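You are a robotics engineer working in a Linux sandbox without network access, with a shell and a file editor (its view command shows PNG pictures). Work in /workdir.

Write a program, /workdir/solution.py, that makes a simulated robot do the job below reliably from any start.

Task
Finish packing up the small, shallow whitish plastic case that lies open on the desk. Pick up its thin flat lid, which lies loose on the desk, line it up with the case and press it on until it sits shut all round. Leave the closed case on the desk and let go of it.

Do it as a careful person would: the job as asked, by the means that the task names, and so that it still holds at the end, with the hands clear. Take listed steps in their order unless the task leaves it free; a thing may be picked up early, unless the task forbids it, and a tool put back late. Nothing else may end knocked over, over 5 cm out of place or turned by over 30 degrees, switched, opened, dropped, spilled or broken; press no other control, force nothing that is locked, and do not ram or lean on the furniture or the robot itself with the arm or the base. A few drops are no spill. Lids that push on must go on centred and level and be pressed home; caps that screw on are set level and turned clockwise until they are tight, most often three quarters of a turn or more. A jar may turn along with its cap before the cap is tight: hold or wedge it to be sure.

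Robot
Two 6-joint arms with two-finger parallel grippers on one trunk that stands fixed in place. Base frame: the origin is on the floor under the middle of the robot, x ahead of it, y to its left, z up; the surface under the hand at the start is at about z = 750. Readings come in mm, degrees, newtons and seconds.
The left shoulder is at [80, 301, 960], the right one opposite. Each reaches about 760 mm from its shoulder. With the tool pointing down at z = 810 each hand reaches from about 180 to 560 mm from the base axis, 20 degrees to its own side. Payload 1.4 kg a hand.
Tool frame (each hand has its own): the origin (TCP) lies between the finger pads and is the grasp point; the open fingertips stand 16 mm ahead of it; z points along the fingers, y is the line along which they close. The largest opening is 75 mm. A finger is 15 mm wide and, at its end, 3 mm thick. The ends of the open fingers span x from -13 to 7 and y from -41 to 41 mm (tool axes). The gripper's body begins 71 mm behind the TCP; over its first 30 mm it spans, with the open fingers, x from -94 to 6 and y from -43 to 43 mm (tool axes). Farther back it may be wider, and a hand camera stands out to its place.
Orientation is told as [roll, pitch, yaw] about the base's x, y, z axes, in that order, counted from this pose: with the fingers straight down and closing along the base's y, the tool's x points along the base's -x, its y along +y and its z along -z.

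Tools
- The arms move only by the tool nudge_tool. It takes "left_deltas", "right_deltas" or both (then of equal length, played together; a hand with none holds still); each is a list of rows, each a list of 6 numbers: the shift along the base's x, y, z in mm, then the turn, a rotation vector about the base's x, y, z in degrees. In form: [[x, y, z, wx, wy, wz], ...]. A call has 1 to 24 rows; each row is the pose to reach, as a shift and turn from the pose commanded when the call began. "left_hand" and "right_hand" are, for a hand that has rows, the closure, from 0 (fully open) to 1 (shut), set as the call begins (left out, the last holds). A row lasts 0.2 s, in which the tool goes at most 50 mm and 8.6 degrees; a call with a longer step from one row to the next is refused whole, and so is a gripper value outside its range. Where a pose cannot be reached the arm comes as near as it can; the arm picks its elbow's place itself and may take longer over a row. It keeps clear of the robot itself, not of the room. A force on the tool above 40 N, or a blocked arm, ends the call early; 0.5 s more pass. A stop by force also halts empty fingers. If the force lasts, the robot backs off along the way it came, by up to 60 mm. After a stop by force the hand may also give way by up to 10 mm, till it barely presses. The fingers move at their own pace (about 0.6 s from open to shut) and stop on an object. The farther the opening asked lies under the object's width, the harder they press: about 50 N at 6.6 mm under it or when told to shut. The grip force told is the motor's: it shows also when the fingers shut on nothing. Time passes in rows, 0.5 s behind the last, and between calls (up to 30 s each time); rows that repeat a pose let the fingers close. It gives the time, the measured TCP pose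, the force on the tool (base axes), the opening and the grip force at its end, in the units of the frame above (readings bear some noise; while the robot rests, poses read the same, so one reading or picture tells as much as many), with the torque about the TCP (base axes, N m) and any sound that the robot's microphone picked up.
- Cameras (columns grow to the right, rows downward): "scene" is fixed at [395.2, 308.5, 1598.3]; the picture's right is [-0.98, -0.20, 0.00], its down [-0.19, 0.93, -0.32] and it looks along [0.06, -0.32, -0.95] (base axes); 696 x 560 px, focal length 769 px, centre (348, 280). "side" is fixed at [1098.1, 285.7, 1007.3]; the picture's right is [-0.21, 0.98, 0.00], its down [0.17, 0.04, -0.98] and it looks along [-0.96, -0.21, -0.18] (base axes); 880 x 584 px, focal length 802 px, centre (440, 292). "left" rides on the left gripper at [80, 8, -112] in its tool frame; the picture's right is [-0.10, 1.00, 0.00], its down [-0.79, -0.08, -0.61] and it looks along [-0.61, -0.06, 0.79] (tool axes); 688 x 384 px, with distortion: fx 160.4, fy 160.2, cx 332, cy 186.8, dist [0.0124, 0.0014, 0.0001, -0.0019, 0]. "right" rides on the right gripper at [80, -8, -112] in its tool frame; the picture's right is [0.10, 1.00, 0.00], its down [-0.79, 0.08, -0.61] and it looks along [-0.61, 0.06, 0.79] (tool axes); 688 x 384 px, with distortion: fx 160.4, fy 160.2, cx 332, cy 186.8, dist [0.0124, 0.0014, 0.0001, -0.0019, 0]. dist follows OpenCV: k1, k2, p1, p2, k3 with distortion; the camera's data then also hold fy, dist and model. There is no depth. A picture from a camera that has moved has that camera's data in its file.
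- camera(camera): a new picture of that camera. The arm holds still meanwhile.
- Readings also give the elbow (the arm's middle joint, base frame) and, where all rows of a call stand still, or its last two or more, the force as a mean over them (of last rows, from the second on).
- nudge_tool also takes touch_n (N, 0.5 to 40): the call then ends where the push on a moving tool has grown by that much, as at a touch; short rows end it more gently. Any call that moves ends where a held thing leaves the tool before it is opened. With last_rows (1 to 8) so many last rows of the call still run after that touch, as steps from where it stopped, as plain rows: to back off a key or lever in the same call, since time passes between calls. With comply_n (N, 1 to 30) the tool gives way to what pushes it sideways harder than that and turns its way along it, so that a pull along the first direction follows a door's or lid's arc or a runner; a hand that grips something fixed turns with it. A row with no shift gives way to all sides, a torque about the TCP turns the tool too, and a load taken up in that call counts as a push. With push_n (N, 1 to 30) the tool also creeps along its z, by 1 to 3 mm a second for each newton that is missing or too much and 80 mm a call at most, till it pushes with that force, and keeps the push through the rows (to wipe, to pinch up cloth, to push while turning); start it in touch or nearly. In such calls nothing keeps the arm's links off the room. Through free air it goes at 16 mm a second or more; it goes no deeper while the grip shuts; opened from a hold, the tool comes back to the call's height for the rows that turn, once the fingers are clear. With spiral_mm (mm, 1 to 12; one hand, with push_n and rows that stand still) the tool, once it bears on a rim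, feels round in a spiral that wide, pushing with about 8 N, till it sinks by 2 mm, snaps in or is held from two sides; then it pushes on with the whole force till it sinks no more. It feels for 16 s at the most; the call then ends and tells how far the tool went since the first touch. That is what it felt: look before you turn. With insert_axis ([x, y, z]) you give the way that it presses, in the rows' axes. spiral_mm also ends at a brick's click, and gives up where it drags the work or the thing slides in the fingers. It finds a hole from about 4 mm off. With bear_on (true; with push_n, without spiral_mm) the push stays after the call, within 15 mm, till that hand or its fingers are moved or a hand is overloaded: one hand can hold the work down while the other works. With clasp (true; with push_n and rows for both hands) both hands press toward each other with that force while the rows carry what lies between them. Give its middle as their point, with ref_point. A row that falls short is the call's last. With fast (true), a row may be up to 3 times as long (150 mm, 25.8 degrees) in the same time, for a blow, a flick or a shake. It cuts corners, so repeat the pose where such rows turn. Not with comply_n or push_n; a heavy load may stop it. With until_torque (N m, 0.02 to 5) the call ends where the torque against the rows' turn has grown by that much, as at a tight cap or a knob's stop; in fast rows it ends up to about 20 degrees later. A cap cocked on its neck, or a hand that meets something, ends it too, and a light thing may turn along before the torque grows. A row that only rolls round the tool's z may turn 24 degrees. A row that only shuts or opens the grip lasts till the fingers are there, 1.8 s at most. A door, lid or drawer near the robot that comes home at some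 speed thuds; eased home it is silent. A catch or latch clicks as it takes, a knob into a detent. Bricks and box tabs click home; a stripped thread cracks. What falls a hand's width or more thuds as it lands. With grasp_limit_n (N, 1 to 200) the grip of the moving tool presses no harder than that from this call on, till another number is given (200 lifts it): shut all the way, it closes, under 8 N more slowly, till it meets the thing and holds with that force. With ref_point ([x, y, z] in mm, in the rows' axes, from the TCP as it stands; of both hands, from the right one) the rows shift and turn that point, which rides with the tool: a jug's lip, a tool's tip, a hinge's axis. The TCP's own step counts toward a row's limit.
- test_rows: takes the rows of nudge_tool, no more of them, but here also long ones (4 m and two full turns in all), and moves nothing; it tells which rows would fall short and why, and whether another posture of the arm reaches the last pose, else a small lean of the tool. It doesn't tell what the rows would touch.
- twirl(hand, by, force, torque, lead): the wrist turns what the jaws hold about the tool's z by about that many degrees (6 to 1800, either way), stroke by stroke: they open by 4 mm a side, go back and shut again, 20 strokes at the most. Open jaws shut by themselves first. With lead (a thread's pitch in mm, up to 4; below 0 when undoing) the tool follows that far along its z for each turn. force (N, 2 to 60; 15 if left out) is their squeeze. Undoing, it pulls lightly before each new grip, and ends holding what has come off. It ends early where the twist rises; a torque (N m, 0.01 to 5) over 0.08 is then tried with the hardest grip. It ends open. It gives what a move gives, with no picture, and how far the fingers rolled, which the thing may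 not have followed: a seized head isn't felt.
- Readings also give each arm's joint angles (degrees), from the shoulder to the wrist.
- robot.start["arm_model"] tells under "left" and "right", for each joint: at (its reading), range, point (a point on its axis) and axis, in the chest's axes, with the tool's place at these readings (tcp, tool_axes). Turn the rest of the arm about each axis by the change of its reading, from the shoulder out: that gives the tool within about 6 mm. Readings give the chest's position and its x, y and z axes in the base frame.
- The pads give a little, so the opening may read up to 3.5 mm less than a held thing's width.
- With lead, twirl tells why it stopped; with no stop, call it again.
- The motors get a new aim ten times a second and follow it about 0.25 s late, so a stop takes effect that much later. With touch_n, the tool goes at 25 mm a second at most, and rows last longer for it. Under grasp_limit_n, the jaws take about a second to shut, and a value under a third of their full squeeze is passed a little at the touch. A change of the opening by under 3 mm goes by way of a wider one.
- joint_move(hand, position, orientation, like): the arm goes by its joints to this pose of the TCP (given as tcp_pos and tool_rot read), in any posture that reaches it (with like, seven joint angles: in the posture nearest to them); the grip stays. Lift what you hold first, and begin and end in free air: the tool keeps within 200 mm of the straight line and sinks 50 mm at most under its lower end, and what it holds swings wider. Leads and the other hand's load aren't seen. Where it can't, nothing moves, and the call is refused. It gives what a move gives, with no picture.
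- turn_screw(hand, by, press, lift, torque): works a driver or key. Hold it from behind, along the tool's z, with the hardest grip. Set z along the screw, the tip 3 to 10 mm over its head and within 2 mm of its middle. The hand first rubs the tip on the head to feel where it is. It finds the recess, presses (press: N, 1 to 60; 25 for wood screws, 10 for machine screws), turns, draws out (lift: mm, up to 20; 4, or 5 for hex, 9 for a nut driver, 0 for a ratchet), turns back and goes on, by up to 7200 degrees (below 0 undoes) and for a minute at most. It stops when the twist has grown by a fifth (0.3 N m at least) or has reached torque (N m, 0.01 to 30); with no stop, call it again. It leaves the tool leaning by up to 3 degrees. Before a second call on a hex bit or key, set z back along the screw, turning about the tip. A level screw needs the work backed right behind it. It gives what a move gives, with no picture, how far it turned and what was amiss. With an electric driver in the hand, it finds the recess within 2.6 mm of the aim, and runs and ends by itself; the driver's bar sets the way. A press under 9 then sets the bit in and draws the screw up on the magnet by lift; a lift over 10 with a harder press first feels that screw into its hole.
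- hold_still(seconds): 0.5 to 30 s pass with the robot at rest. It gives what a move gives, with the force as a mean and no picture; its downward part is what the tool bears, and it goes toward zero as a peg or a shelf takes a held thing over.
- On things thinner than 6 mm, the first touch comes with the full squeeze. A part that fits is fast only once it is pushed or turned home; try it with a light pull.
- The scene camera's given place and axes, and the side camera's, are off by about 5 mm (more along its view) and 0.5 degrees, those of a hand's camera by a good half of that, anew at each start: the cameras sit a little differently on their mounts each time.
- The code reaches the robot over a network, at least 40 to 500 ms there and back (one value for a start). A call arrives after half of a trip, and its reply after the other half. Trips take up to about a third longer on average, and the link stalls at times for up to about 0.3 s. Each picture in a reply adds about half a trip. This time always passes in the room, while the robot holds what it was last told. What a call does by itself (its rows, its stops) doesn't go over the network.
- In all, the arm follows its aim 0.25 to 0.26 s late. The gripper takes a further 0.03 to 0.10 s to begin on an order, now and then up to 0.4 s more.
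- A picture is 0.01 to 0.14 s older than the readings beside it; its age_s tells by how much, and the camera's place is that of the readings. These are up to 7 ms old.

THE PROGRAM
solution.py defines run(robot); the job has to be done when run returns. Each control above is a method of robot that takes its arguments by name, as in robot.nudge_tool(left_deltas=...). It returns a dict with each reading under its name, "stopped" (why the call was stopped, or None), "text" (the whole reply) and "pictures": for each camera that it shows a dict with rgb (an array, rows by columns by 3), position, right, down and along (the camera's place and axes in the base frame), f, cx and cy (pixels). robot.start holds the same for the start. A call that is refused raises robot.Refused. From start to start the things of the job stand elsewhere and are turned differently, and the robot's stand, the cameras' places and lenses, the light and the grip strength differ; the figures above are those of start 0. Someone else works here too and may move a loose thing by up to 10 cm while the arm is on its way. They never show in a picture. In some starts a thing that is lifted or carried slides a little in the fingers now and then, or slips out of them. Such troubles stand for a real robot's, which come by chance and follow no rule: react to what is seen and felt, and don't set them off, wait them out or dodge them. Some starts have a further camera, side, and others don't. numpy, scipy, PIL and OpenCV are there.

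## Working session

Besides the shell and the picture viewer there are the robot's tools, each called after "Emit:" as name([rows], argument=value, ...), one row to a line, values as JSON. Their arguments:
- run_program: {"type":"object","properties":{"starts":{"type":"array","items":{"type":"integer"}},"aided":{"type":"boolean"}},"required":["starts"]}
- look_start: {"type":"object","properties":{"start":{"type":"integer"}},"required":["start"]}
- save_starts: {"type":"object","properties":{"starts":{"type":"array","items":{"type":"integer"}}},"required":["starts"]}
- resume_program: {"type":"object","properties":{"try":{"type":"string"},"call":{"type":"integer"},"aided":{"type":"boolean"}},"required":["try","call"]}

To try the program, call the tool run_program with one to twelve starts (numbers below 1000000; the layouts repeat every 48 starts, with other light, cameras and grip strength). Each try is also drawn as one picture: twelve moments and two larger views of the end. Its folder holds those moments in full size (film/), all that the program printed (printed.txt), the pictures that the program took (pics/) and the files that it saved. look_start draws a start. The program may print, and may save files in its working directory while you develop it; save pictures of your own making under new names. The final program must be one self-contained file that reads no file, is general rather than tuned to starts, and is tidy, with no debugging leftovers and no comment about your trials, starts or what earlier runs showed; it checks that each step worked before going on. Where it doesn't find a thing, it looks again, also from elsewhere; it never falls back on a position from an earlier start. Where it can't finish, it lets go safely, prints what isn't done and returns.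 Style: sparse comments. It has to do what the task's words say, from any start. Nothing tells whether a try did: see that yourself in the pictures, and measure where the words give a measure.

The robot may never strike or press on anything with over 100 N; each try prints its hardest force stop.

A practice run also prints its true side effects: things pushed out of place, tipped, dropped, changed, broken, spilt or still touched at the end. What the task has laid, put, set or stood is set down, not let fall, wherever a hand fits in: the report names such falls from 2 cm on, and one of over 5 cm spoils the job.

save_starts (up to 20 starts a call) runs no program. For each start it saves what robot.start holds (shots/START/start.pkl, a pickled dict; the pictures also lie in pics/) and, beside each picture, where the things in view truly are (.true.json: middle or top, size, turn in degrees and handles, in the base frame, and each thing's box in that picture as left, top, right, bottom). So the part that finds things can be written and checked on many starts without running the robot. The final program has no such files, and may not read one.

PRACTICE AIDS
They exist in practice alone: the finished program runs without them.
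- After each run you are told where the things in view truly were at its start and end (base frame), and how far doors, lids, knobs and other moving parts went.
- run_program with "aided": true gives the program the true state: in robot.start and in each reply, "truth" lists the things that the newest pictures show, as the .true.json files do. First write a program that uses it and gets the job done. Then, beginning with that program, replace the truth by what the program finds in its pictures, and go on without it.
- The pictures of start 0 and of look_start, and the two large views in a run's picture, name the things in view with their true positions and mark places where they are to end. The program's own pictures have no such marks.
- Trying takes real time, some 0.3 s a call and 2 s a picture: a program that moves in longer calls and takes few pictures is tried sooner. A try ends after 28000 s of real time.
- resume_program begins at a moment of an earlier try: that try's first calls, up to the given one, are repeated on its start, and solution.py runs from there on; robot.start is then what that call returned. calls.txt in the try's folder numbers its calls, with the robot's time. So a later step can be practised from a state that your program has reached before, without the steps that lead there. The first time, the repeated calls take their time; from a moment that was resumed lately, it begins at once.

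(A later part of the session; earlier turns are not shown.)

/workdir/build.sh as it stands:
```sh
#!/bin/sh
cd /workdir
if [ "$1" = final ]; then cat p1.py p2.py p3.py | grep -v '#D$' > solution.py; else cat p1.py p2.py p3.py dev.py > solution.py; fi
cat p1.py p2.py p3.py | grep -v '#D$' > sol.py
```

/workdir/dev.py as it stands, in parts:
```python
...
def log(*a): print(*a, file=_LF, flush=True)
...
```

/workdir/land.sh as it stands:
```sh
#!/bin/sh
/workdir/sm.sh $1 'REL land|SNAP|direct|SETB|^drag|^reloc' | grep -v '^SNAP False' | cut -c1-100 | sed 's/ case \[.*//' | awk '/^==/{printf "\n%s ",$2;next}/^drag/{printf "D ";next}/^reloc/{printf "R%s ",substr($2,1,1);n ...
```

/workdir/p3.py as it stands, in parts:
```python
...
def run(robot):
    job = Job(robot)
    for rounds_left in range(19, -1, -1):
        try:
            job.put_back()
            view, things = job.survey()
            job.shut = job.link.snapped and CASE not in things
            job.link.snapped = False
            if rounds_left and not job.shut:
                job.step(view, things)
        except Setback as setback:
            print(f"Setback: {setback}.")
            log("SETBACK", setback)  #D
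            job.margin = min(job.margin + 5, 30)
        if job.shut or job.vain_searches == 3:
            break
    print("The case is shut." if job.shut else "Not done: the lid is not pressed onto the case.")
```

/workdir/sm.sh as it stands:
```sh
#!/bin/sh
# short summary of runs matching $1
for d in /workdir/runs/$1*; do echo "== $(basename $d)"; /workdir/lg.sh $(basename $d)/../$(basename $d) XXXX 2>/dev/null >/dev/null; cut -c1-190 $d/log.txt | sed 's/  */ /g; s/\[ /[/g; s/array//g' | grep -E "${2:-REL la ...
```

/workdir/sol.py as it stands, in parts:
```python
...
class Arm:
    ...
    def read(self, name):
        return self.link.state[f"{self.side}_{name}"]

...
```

```bash
cd /workdir && ./land.sh 045; tail -30 runs/045_start415400/log.txt | cut -c1-200
```

```text
045_start102925 Rc right[0.6. |  [-2.4 0.5 -2.7] T [-3.2 -0.1 -0.5] |  [0.2 -0.4 -0.5] T [-0. -0. -0.5]  S14
045_start229667 Rc right[0.14. |  [-1.7 -1.8 0. ] T [0. -0. -0.5]  S14
045_start261518 Rc right[0.16. |  [-0.3 -0.5 -0.9] T [-0. 0. 0.5]  S14
045_start415400 Rc X Rc right[0.14. |  [-3.1 0.2 -4.5] T [-8.2 1.2 2.5] |  [4. 0.4 -5.5] T [-0. -0. 1.5]  S14
045_start474432 Rc right[0.18. |  [-0.5 -0.7 0.3] T [1.4 0.1 -0.5]  S14
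045_start522438 Rc right[0.6. |  [-1.1 -1.1 -2.2] T [-1. 0. -0.5]  S14
045_start568584 Rc X D D D D Rc right[0.24. |  [0.9 -0.5 0.4] T [3.2 0.3 0.5] |  [-1.7 -1.1 0.4] T [-0. -0. -0.5]  S14
045_start5790 D D D Rc right[0.14. |  [1.8 0.4 0.9] T [2.8 0.4 0.5] |  [-3.4 -0. 0.9] T [-0.8 0.6 0.5]  S14
045_start653063 Rc right[0.6. |  [-1.7 0.4 -1.3] T [-0.7 -0.7 -0.5]  S14
045_start922386 D Rc Rc right[0.6. |  [-2.4 0.2 -2.5] T [-2. -2. 0.5] |  [0.8 -0.7 -3.1] T [-0. -1. 0.5]  S8
045_start937889 Rc X D Rc right[0.16. |  [-3.9 -0.4 -2.7] T [-4.4 0.7 -0.5] |  [4.1 1. -1.7] T [0. -0. 0.5]  S14
045_start949081 Rc right[0.6. |  [-0.4 0.2 1.7] T [-0. -0. -0.5]  S14

  held q 0.93 0.93 [-0.1  0.2 -0.4  0.1 -0.1  0.1]
  case q 0.95 [ 3.1 -2.1  0.1 -0.   0.   0.7]
  REL hover [ 4.7 24.4 17.6] [-0.1 -0.  -0.3] TRUE [ 0.6 27.8 24.5] yaw -2 tilt 6 case [466 -60 756]
   r t132.0 [469.4 -47.5 775.5] lag [ 0.4  1.4  6.4 -0.  -0.4 -0.1] Fz -0.1 op 34.9
   [pic 19 right t132.0]
  held q 0.88 0.86 [-0.  -0.1 -0.   0.   0.1  0.3]
  case q 0.87 [ 1.4 -0.6  0.  -0.   0.   0.2]
  REL hover [ 7.3  4.8 10.7] [0.  0.5 0.1] TRUE [ 4.   7.  18.5] yaw -2 tilt 7 case [466 -60 756]
   r t134.1 [466.1 -55.  767.1] lag [-4.5  0.1 -6.2 -0.4  0.7 -0. ] Fz -1.2 op 34.9
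   [pic 20 right t134.1]
  REL low [ 1.4 -0.8  2.3] [-0.3  0.   0. ] TRUE [-2.4  2.1  8.5] yaw -2 tilt 6 case [466 -60 756]
   r t135.7 [468.1 -52.9 759.3] lag [ 2.2  2.3  9.8  0.5 -1.1  0.1] Fz 2.1 op 34.9
   [pic 21 right t135.7]
  REL land [ 4.   0.4 -5.5] [ 0.3 -0.4  0. ] TRUE [-0.  -0.   1.5] yaw 1 tilt 6 case [466 -57 756]
   r t137.9 [467.3 -52.1 757.6] lag [10.4  6.2 24.3  1.3 -2.5  0.2] Fz 7.4 op 34.9
   !! ['heard: snap']
   r t139.8 [467.  -51.7 754.8] lag [19.3 11.2 40.4  2.4 -4.5  0.3] Fz 13.0 op 34.9
SNAP True 14
   r t141.9 [466.7 -51.7 757.8] lag [ 1.3  2.4  5.1  0.5 -0.4  0.2] Fz 1.9 op 34.9
   [pic 22 right t141.9]
  REL after [ 3.2  2.  -7. ] [ 0.6 -0.2  0.1] TRUE [-0.  -0.  -1.5] yaw 2 tilt 2 case [465 -57 757]
   r t143.7 [466.8 -52.1 757.4] lag [ 1.4  2.   4.7  0.5 -0.4  0.1] Fz 2.1 op 58.1
   r t145.8 [465.7 -53.1 795.7] lag [-3.4 -1.4 -9.2 -0.3  1.   0.1] Fz -1.6 op 58.1
   [pic 23 right t145.8]
  sight pile 1.0 [469.6 -50.1 759.6] [ 2.9 -4.3 23.3]
FINAL [([466.0, -57.0, 756.0], 27.0, 0), ([466.0, -57.0, 763.0], -152.0, 0)]
   r t149.1 [413.4 -86.6 915.5] lag [ 0.7 -1.2 -4.5 -0.4  0.6  0.1] Fz -1.0 op 58.1
   r t152.7 [ 273.8 -450.   941.5] lag [ 0.6 -0.8  1.5 -0.   0.5 -0.2] Fz 1.4 op 58.1
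   [pic 24 scene t152.7]
survey {'lid': array([472.2, -69.3, 755. ,  25. ])}
```

View /workdir/runs/045_start415400/film.png

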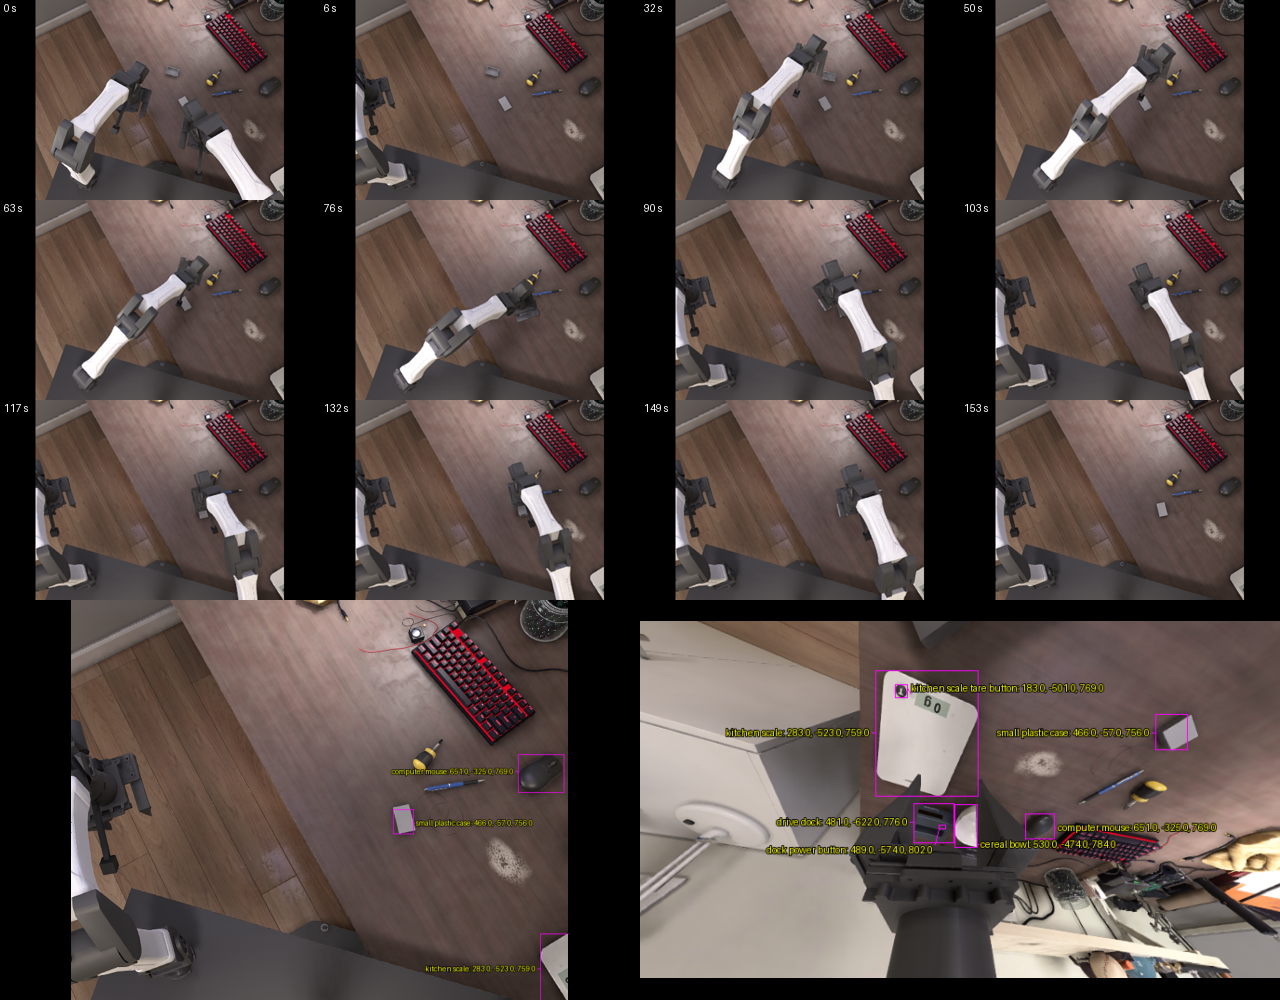

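```bash
cd /workdir && sed -n '/^direct/,$p' runs/045_start415400/log.txt | cut -c1-170 | head -60; cat st1.py
```

```text
direct right [ 0. 14. -0.] 15
   r t90.0 [456.8  -2.9 869.3] lag [-0.4  2.3  4.3  0.3 -0.4 -0.2] Fz 0.3 op 57.8
   r t91.5 [475.    9.5 820.5] lag [-2.3 -0.2  5.5 -0.1  0.1 -0.3] Fz -0.1 op 57.8
   [pic 8 right t91.5]
  sight lid rough 1.0 q 1.0 [475.   26.4 756.1] [ 0.1 -0.1 40.5]
  off [  0.   16.7 -64.4   0.2  -0.1  -4.2] level 2
   r t94.2 [475.7  26.2 787.3] lag [ 0.6 -1.6  5.3  0.1  0.1  0.2] Fz 1.0 op 57.8
   [pic 9 right t94.2]
  sight lid rough 1.0 q 1.0 [472.7  29.  755.3] [-0.1 -0.3 40.8]
  off [ -3.2   2.8 -32.    0.1  -0.3   0.3] level 1
   r t96.4 [470.8  26.4 762.8] lag [ 0.6 -2.2  0.2  0.2  0.   0. ] Fz -0.4 op 57.8
   [pic 10 right t96.4]
  sight lid rough 1.0 q 1.0 [472.6  28.6 755.3] [-0.1 -0.1 40.5]
  off [ 1.8  2.2 -7.5  0.3 -0.5 -0.1] level 0
   r t99.1 [469.5  26.  752.1] lag [ 0.1 -1.4 16.2  0.1  0.4  0.3] Fz 4.0 op 57.8
  down [-3.1 -2.5 -2.9 -0.5  0.8  0.2] tilt 14.0
   r t101.4 [472.1  30.8 752.1] lag [ 2.7  3.4 16.2  1.4 -0.6  0.1] Fz 3.7 op 34.9
   r t103.3 [472.1  30.6 787.6] lag [-1.4 -2.2 -9.7 -0.3  0.7  0.1] Fz -1.5 op 34.9
   r t105.5 [429.4  -3.7 788.5] lag [-3.6 -0.1 -6.1 -0.7  0.7  0.3] Fz -1.0 op 34.9
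   [pic 11 right t105.5]
  held q 0.97 0.97 [-4.3 -2.7 -0.1 -0.6  1.3  0.6]
  sight case rough 0.99 q 0.94 [456.2 -57.6 768.1] [-1.9  3.  21.9]
   r t108.7 [455.  -34.9 781.9] lag [-0.4  2.2  4.1  0.7 -0.3  0.5] Fz 0.6 op 34.9
   [pic 12 right t108.7]
  held q 0.95 0.95 [-0.2  0.  -0.2  0.3 -0.3 -0.1]
  case q 0.94 [ 3.9  0.1  0.  -0.1  0.1  0.5]
  REL hover [ 1.4 22.2 17.3] [ 0.3 -0.4 -0.6] TRUE [-3.7 25.3 24.5] yaw -2 tilt 4 case [465 -61 756]
   r t110.9 [464.5 -51.2 776.3] lag [-1.3  0.1  4.3  0.1 -0.3  0.1] Fz 0.8 op 34.9
   [pic 13 right t110.9]
  held q 0.79 0.91 [-0.1 -0.5  0.6  0.1  0.2  0.5]
  case q 0.87 [ 0.9 -0.6  0.  -0.   0.   0.4]
  REL hover [ 3.1  4.  12.3] [0.3 0.6 0.4] TRUE [-0.9  5.7 18.5] yaw -1 tilt 5 case [465 -61 756]
   r t113.0 [462.2 -56.1 765.9] lag [-3.9  1.2 -6.6 -0.3  1.1  0.3] Fz -1.8 op 34.9
   [pic 14 right t113.0]
  REL low [-0.9  0.4  1.9] [ 0.   0.3 -0.1] TRUE [-5.6  2.3  7.5] yaw -1 tilt 5 case [465 -61 756]
   r t114.6 [460.3 -57.2 759.5] lag [ 2.1  5.2 13.2  1.  -1.   0.1] Fz 3.8 op 34.9
   [pic 15 right t114.6]
  REL land [-3.1  0.2 -4.5] [0.  0.4 0.1] TRUE [-8.2  1.2  2.5] yaw -1 tilt 4 case [466 -60 756]
   r t116.8 [460.  -56.5 757.2] lag [14.7  9.5 22.6  2.1 -3.4  0.1] Fz 6.8 op 34.9
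   r t118.7 [459.5 -56.2 755.8] lag [26.3 16.9 39.1  3.5 -5.6  0.1] Fz 11.3 op 34.9
   r t120.7 [458.9 -56.  754.6] lag [38.4 24.5 54.9  5.  -8.1  0.2] Fz 18.2 op 34.9
SNAP False 20
   r t122.6 [460.  -55.2 757.9] lag [ 3.4  4.1  4.8  0.8 -0.9  0.2] Fz 0.8 op 34.9
   [pic 16 right t122.6]
  REL after [-2.6  2.1 -6.1] [0.3 0.2 0.3] TRUE [-6.9  1.8  0.5] yaw -1 tilt 0 case [466 -60 756]
  ahead (array([0., 0.]), array([-5.6,  0.2])) [ 3.  -0.1]
   r t124.6 [458.7 -57.7 785.9] lag [ -4.4  -2.3 -10.5  -0.5   1.2   0. ] Fz -1.8 op 34.9
   r t126.9 [444.   -0.9 790.6] lag [-1.6  0.3 -4.  -0.5  0.5  0. ] Fz -0.3 op 34.9
   [pic 17 right t126.9]
  held q 0.97 0.97 [ 0.5  0.5 -0.5  2.2 -3.  -0.6]
  sight case rough 0.98 q 0.97 [459.1 -53.5 763.9] [-2.3  0.6 21.6]
   r t129.9 [458.2 -29.8 782.3] lag [-1.9  2.7  4.4  0.5 -0.3  0.2] Fz 0.0 op 34.9
   [pic 18 right t129.9]
  held q 0.93 0.93 [-0.1  0.2 -0.4  0.1 -0.1  0.1]
  case q 0.95 [ 3.1 -2.1  0.1 -0.   0.   0.7]
  REL hover [ 4.7 24.4 17.6] [-0.1 -0.  -0.3] TRUE [ 0.6 27.8 24.5] yaw -2 tilt 6 case [466 -60 756]
   r t132.0 [469.4 -47.5 775.5] lag [ 0.4  1.4  6.4 -0.  -0.4 -0.1] Fz -0.1 op 34.9
   [pic 19 right t132.0]
  held q 0.88 0.86 [-0.  -0.1 -0.   0.   0.1  0.3]
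  case q 0.87 [ 1.4 -0.6  0.  -0.   0.   0.2]
import glob,re,pickle,os,numpy as np,sys
np.set_printoptions(precision=1,suppress=True,linewidth=200)
rows=[]
def nums(s): return [float(x) for x in re.findall(r'-?\d+\.?\d*',s)]
for d in sorted(glob.glob('runs/0[2-9]*')):
    if int(d[5:8])<int(sys.argv[1]) or not os.path.exists(d+'/pics.pkl') or not os.path.exists(d+'/log.txt'): continue
    try: P=pickle.load(open(d+'/pics.pkl','rb'))
    except Exception: continue
    L=open(d+'/log.txt').read().split('\n'); tilt=q=None; n=0; pic=None; first=0
    for i,l in enumerate(L):
        m=re.search(r'\[pic (\d+) (\w+)',l)
        if m: pic=int(m.group(1)); cam=m.group(2)
        if l.startswith('direct'): q=nums(l)[0]; first=0
        if 'down' in l and 'tilt' in l: tilt=nums(l)[-1]
        if 'REL land' in l and 'TRUE' in l:
            est=nums(l)[:3]; tr=nums(l.split('TRUE')[1])[:5]
            rest=[x for x in L[i+1:i+14]]
            ok=any('snap' in x for x in rest[:12] if 'heard' in x)
            elbow=P[pic][2][cam+'_joint angles'][3]
            rows.append((d[5:],cam[0],q,tilt,elbow,first,est,tr,ok)); first+=1
rows.sort(key=lambda r:r[4])
for r in rows: print(f"{r[0]:14s} {r[1]} q{r[2]:.0f} tilt{r[3]:3.0f} elb{r[4]:4.0f} n{r[5]} est {r[6][0]:5.1f}{r[6][1]:5.1f}{r[6][2]:5.1f}  true {r[7][0]:5.1f}{r[7][1]:5.1f} yaw{r[7][3]:3.0f} t{r[7][4]:2.0f} {'OK' if r[8] else '--'}")
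```

```bash
cd /workdir && cat > st3.py <<'E'
import glob,re,os,numpy as np,sys
def nums(s): return [float(x) for x in re.findall(r'-?\d+\.?\d*',s)]
rows=[]
for d in sorted(glob.glob('runs/0[2-9]*')):
    if int(d[5:8])<int(sys.argv[1]) or not os.path.exists(d+'/log.txt'): continue
    L=open(d+'/log.txt').read().split('\n'); st=0
    for i,l in enumerate(L):
        if l.startswith('direct'): st=1; sc=None; lidp=None; hov=None
        if st==1 and 'sight lid' in l: lidp=nums(l)[2:5]
        if st==1 and 'sight case' in l and sc is None: sc=nums(l)
        if st==1 and 'REL hover' in l and 'TRUE' in l and hov is None: hov=(nums(l)[:3],nums(l.split('TRUE')[1])[:5])
        if st==1 and 'REL land' in l and 'TRUE' in l and sc and hov:
            est=nums(l)[:3]; tr=nums(l.split('TRUE')[1])[:5]
            ok=any('snap' in x for x in L[i+1:i+12] if 'heard' in x)
            st=0
            dist=np.hypot(sc[2]-lidp[0],sc[3]-lidp[1])
            rows.append((d[5:],dist,sc[1],sc[4]-762,np.hypot(sc[5],sc[6]),hov[1][2]-hov[0][2],hov[1][4],est[0],est[1],tr[0],tr[1],ok))
rows.sort(key=lambda r:r[3])
for r in rows: print("%-16s d%4.0f q%5.2f corr dz%5.1f tilt%4.1f | after: zerr%5.1f tilt%2.0f | est%5.1f%5.1f true%5.1f%5.1f %s"%r)
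A=np.array([r[1:] for r in rows],float)
print(np.corrcoef(A[:,2],A[:,4])[0,1],np.polyfit(A[:,2],A[:,4],1), A[:,4].mean(),A[:,4].std(),(A[:,4]-A[:,2]).mean(),(A[:,4]-A[:,2]).std(),A[:,-1].mean())
E
python3 st3.py 34
```

```text
045_start949081  d  94 q 1.00 corr dz -3.8 tilt 0.9 | after: zerr -1.6 tilt 3 | est -0.4  0.2 true -0.0 -0.0 True
042_start28      d  94 q 1.00 corr dz -2.7 tilt 3.5 | after: zerr  0.9 tilt 2 | est -0.4 -2.3 true -0.0 -0.0 True
042_start25      d  88 q 1.00 corr dz -1.9 tilt 1.0 | after: zerr -1.4 tilt 3 | est -0.1  0.2 true -0.0  0.0 True
043_start603250  d  91 q 0.95 corr dz -1.7 tilt 0.5 | after: zerr -0.5 tilt 1 | est -0.2  0.5 true -0.0 -0.0 True
034_start4       d  97 q 0.76 corr dz -1.4 tilt 2.6 | after: zerr -3.7 tilt 1 | est -0.5 -0.1 true  2.8  1.5 False
040_start16      d  95 q 1.00 corr dz -0.9 tilt 1.4 | after: zerr  0.8 tilt 1 | est -0.2 -0.4 true -0.0 -0.0 True
042_start35      d  91 q 1.00 corr dz -0.9 tilt 0.4 | after: zerr -0.6 tilt 1 | est -1.0 -1.4 true -0.0 -0.0 True
034_start5       d  94 q 1.00 corr dz -0.7 tilt 1.5 | after: zerr  0.8 tilt 1 | est  0.2  0.1 true  0.0 -0.0 True
040_start145     d  87 q 1.00 corr dz -0.5 tilt 1.7 | after: zerr  1.1 tilt 1 | est -0.1 -0.9 true  0.0  0.0 True
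040_start173     d 141 q 1.00 corr dz -0.5 tilt 2.6 | after: zerr  0.9 tilt 3 | est  1.1  0.5 true -0.0  0.0 True
037_start21      d 131 q 1.00 corr dz -0.3 tilt 0.1 | after: zerr  1.8 tilt 2 | est -4.9 -0.4 true -5.1  2.4 False
042_start19      d  94 q 1.00 corr dz -0.3 tilt 1.1 | after: zerr  1.0 tilt 3 | est -0.5  1.3 true -0.0  0.0 True
043_start34389   d 104 q 1.00 corr dz -0.1 tilt 0.7 | after: zerr  2.2 tilt 1 | est -1.0 -0.8 true  0.0 -0.0 True
045_start5790    d  88 q 1.00 corr dz -0.1 tilt 0.4 | after: zerr -1.3 tilt 1 | est  1.8  0.4 true  2.8  0.4 False
045_start474432  d  97 q 1.00 corr dz  0.0 tilt 0.1 | after: zerr -1.0 tilt 1 | est -0.5 -0.7 true  1.4  0.1 True
042_start21      d  94 q 1.00 corr dz  0.1 tilt 0.6 | after: zerr  2.3 tilt 1 | est -1.5 -1.2 true  0.0 -0.0 True
042_start27      d  92 q 1.00 corr dz  0.1 tilt 1.2 | after: zerr -0.7 tilt 1 | est  0.5  0.5 true  3.5  0.7 False
043_start848619  d 105 q 1.00 corr dz  0.1 tilt 2.0 | after: zerr  3.3 tilt 2 | est -1.6 -0.5 true -3.2 -0.3 False
045_start102925  d 106 q 0.96 corr dz  0.1 tilt 0.4 | after: zerr  0.9 tilt 1 | est -2.4  0.5 true -3.2 -0.1 False
043_start286196  d  88 q 1.00 corr dz  0.2 tilt 0.3 | after: zerr -0.5 tilt 1 | est -1.5 -0.1 true -0.0  0.0 True
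036_start14      d  78 q 1.00 corr dz  0.3 tilt 2.5 | after: zerr  1.0 tilt 3 | est -1.7 -0.2 true  0.7  0.6 True
042_start33      d  82 q 1.00 corr dz  0.3 tilt 0.6 | after: zerr  1.5 tilt 1 | est -1.3  0.1 true -1.4 -0.1 True
034_start20      d  95 q 0.97 corr dz  0.5 tilt 0.7 | after: zerr  0.8 tilt 1 | est -2.9  1.1 true -0.2 -1.0 True
034_start34      d  78 q 0.99 corr dz  0.6 tilt 0.6 | after: zerr  1.6 tilt 1 | est -0.2  0.9 true  0.1 -1.4 True
045_start229667  d  91 q 1.00 corr dz  0.6 tilt 0.5 | after: zerr  0.0 tilt 1 | est -1.7 -1.8 true  0.0 -0.0 True
043_start310138  d  83 q 1.00 corr dz  0.7 tilt 2.0 | after: zerr  2.9 tilt 2 | est -1.8 -0.9 true  3.9 -1.1 False
045_start568584  d  98 q 1.00 corr dz  0.7 tilt 0.7 | after: zerr -0.6 tilt 1 | est  0.9 -0.5 true  3.2  0.3 False
040_start17      d  87 q 1.00 corr dz  0.9 tilt 0.4 | after: zerr -0.1 tilt 1 | est  0.1  0.0 true  0.6  0.8 True
040_start174     d  89 q 1.00 corr dz  0.9 tilt 0.6 | after: zerr  0.0 tilt 1 | est  0.5  0.5 true  0.8 -0.6 True
042_start36      d 101 q 1.00 corr dz  0.9 tilt 0.5 | after: zerr  0.1 tilt 1 | est -0.9 -0.4 true -0.0 -0.0 True
040_start17      d  85 q 1.00 corr dz  1.1 tilt 0.6 | after: zerr -1.6 tilt 2 | est  1.1  0.1 true  6.1  1.8 False
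045_start653063  d  87 q 1.00 corr dz  1.2 tilt 0.7 | after: zerr  0.4 tilt 1 | est -1.7  0.4 true -0.7 -0.7 True
034_start11      d  74 q 1.00 corr dz  1.4 tilt 0.5 | after: zerr  0.9 tilt 0 | est -1.1  1.5 true -1.5  2.8 False
034_start9       d  99 q 1.00 corr dz  1.4 tilt 0.1 | after: zerr  0.4 tilt 1 | est -0.6  0.1 true  0.8 -0.6 True
042_start22      d  96 q 1.00 corr dz  1.4 tilt 0.2 | after: zerr  0.0 tilt 1 | est -0.5 -0.4 true -0.0  0.0 True
043_start261338  d  96 q 1.00 corr dz  1.4 tilt 3.0 | after: zerr  1.5 tilt 3 | est -1.3 -0.8 true  1.3 -0.6 True
043_start455508  d  93 q 1.00 corr dz  1.4 tilt 0.5 | after: zerr  0.4 tilt 1 | est -1.3 -0.2 true -0.0 -0.0 True
034_start31      d  90 q 1.00 corr dz  1.5 tilt 1.6 | after: zerr  1.6 tilt 2 | est  0.1  0.4 true -0.0 -0.0 True
034_start79      d  79 q 1.00 corr dz  1.5 tilt 0.3 | after: zerr  1.0 tilt 1 | est  0.2  0.7 true -0.0 -0.0 True
040_start178     d 100 q 0.94 corr dz  1.5 tilt 1.0 | after: zerr  1.7 tilt 2 | est  0.3  1.0 true -0.0 -0.0 False
044_start286196  d  84 q 1.00 corr dz  1.5 tilt 0.7 | after: zerr  0.5 tilt 1 | est -1.0  0.0 true -0.0  0.0 True
042_start23      d  81 q 1.00 corr dz  1.6 tilt 0.4 | after: zerr  0.7 tilt 1 | est -0.8 -0.6 true -0.0 -0.0 False
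040_start18      d  91 q 1.00 corr dz  1.7 tilt 0.8 | after: zerr  0.6 tilt 1 | est -1.3  0.7 true -0.0  0.0 True
040_start175     d  80 q 1.00 corr dz  1.8 tilt 0.4 | after: zerr  1.2 tilt 1 | est -1.4  0.1 true  0.8 -0.6 True
043_start313315  d  85 q 1.00 corr dz  1.8 tilt 0.5 | after: zerr  0.3 tilt 1 | est -1.2 -0.6 true -0.0  0.0 True
034_start2       d  89 q 1.00 corr dz  1.9 tilt 0.2 | after: zerr  0.6 tilt 1 | est -0.2  0.4 true  0.8 -0.6 True
045_start937889  d  76 q 1.00 corr dz  2.2 tilt 0.8 | after: zerr  2.2 tilt 2 | est -3.9 -0.4 true -4.4  0.7 False
034_start29      d  87 q 1.00 corr dz  2.3 tilt 0.7 | after: zerr  0.4 tilt 1 | est -0.1 -0.5 true  0.0  0.0 True
034_start49      d  87 q 1.00 corr dz  2.3 tilt 1.2 | after: zerr  0.8 tilt 1 | est -0.2  0.3 true  1.0 -0.2 True
043_start493780  d  99 q 0.80 corr dz  2.3 tilt 1.8 | after: zerr  1.4 tilt 2 | est -0.8  0.7 true  0.2 -1.0 True
038_start13      d  75 q 1.00 corr dz  2.4 tilt 1.5 | after: zerr  3.0 tilt 2 | est -4.0  0.4 true -5.0  0.1 False
040_start170     d  81 q 1.00 corr dz  2.4 tilt 0.4 | after: zerr -0.1 tilt 1 | est -1.2  0.1 true  0.7 -0.7 True
042_start24      d  86 q 1.00 corr dz  2.4 tilt 0.1 | after: zerr  1.2 tilt 2 | est -2.1 -0.9 true -0.0 -0.0 True
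045_start922386  d  65 q 0.97 corr dz  2.4 tilt 0.4 | after: zerr  3.2 tilt 2 | est -2.4  0.2 true -2.0 -2.0 False
043_start322569  d  87 q 1.00 corr dz  2.5 tilt 0.4 | after: zerr  1.1 tilt 1 | est  0.1  0.1 true  0.8 -0.6 True
040_start151     d 107 q 1.00 corr dz  2.6 tilt 0.2 | after: zerr  0.0 tilt 1 | est -0.2 -0.7 true  0.9 -0.5 True
043_start470402  d  91 q 1.00 corr dz  2.9 tilt 0.4 | after: zerr  1.4 tilt 0 | est -3.0  0.4 true -3.6  0.5 False
042_start37      d 106 q 1.00 corr dz  3.1 tilt 0.8 | after: zerr  3.1 tilt 5 | est -2.2 -0.0 true -6.0 -0.8 False
043_start262357  d 109 q 1.00 corr dz  3.2 tilt 1.1 | after: zerr  0.7 tilt 3 | est -0.1  0.9 true -0.0 -0.0 True
045_start522438  d  95 q 1.00 corr dz  3.8 tilt 1.8 | after: zerr  1.4 tilt 1 | est -1.1 -1.1 true -1.0  0.0 True
034_start10      d  93 q 0.99 corr dz  4.9 tilt 5.0 | after: zerr  0.1 tilt 2 | est  0.9 -0.4 true  0.9  0.4 True
045_start415400  d  88 q 0.94 corr dz  6.1 tilt 3.6 | after: zerr  7.2 tilt 4 | est -3.1  0.2 true -8.2  1.2 False
045_start261518  d  84 q 1.00 corr dz 14.4 tilt 3.2 | after: zerr  1.0 tilt 1 | est -0.3 -0.5 true -0.0  0.0 True
040_start14      d 102 q 1.00 corr dz 16.2 tilt 3.5 | after: zerr  3.2 tilt 1 | est -1.0  0.3 true -0.0  0.0 True
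040_start15      d 113 q 0.20 corr dz 17.9 tilt 0.5 | after: zerr  2.5 tilt 2 | est -2.6 -2.9 true -4.8 -1.4 False
0.4041895242364911 [0.17027469 0.56765146] 0.8599999999999999 1.5089272807069063 -0.8569230769230757 3.276769949473892 0.7076923076923077
```

```bash
cd /workdir && python3 - <<'E'
s=open('p3.py').read()
old="        except Setback as setback:\n            print(f\"Setback: {setback}.\")"
new="        except (Setback, ValueError) as setback:\n            print(f\"Setback: {setback}.\")"
assert old in s
s=s.replace(old,new)
open('p3.py','w').write(s)
import random
random.seed(77)
lay=list(range(38))*2; random.shuffle(lay)
out=[[random.randrange(100,20000)*48+l for l in lay[i:i+12]] for i in range(0,72,12)]
open('starts.txt','a').write(''.join(str(o)+'\n' for o in out))
E
sed -i 1d starts.txt; cat starts.txt; ./build.sh dev; grep -l "left the tool" runs/0[3-4]*/log.txt | wc -l; for f in $(grep -l "left the tool" runs/0[3-4]*/log.txt); do echo $f; grep -B4 -m1 "left the tool" $f | cut -c1-110; done | head -70
```

```text
[531948, 104311, 488000, 559403, 481903, 756629, 497164, 291075, 757359, 743741, 277489, 90129]
[609283, 24939, 60035, 86929, 784619, 66847, 567951, 685542, 190246, 407482, 797529, 890049]
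[773712, 92814, 746417, 154536, 236648, 473875, 840263, 149200, 31796, 768458, 559928, 658308]
[910097, 5933, 102628, 762028, 235107, 46802, 17691, 382141, 143477, 738150, 183218, 618583]
[753340, 166953, 218148, 381274, 416116, 335010, 140000, 258829, 263165, 239410, 44272, 84265]
[371813, 793591, 601172, 911637, 950277, 661185, 774743, 801301, 426012, 945758, 166860, 746315]
[657583, 468831, 855601, 439331, 457200, 718490, 302226, 33586, 935686, 770005, 116078, 60888]
3
runs/034_start34/log.txt
   r t192.2 [508.6  -5.9 754.4] lag [ 1.7  1.8 18.7  0.6 -0.4  0.4] Fz 5.6 op 57.9
  down [-0.5 -1.  -0.6 -0.   0.1 -0. ] tilt 18.0
   r t195.1 [510.1  -3.3 754.5] lag [ 3.2  4.3 18.8  1.1 -0.9  0.3] Fz 5.8 op 34.9
   r t197.2 [509.5  -4.6 787.3] lag [ -3.3  -1.5 -12.5  -0.5   1.2   0.2] Fz -1.8 op 34.9
   !! ['stopped in row 8 (right hand): the held thing left the tool; the commanded pose is now the measured on
runs/034_start4/log.txt
  off [  1.3  -0.4 -28.8   0.1  -0.2  -0. ] level 0
   l t25.8 [640.   93.9 751.1] lag [ 4.1 -0.9 16.  -0.5 -1.   0.1] Fz 4.0 op 75.2
  down [  0.6  -0.4 -10.9   0.3  -0.4  -0.2] tilt 42.0
   l t28.4 [641.6  94.6 750.8] lag [ 5.7 -0.2 15.7 -0.3 -1.4  0.2] Fz 3.9 op 56.0
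   !! ['stopped in row 5 (left hand): the held thing left the tool; the commanded pose is now the measured one
runs/043_start848619/log.txt
  off [ -0.6  -0.2 -14.5  -0.2   0.    0.1] level 0
   l t30.8 [539.5 262.1 752.8] lag [ 5.   0.2 16.2  0.4 -0.7 -0.2] Fz 5.6 op 74.7
  down [ 1.6  1.  -9.2  0.1  0.1  0. ] tilt 6.0
   l t33.6 [538.7 264.7 752.8] lag [ 4.1  2.8 16.2  0.7 -0.7 -0.2] Fz 6.0 op 55.9
   !! ['stopped in row 5 (left hand): the held thing left the tool; the commanded pose is now the measured one
```

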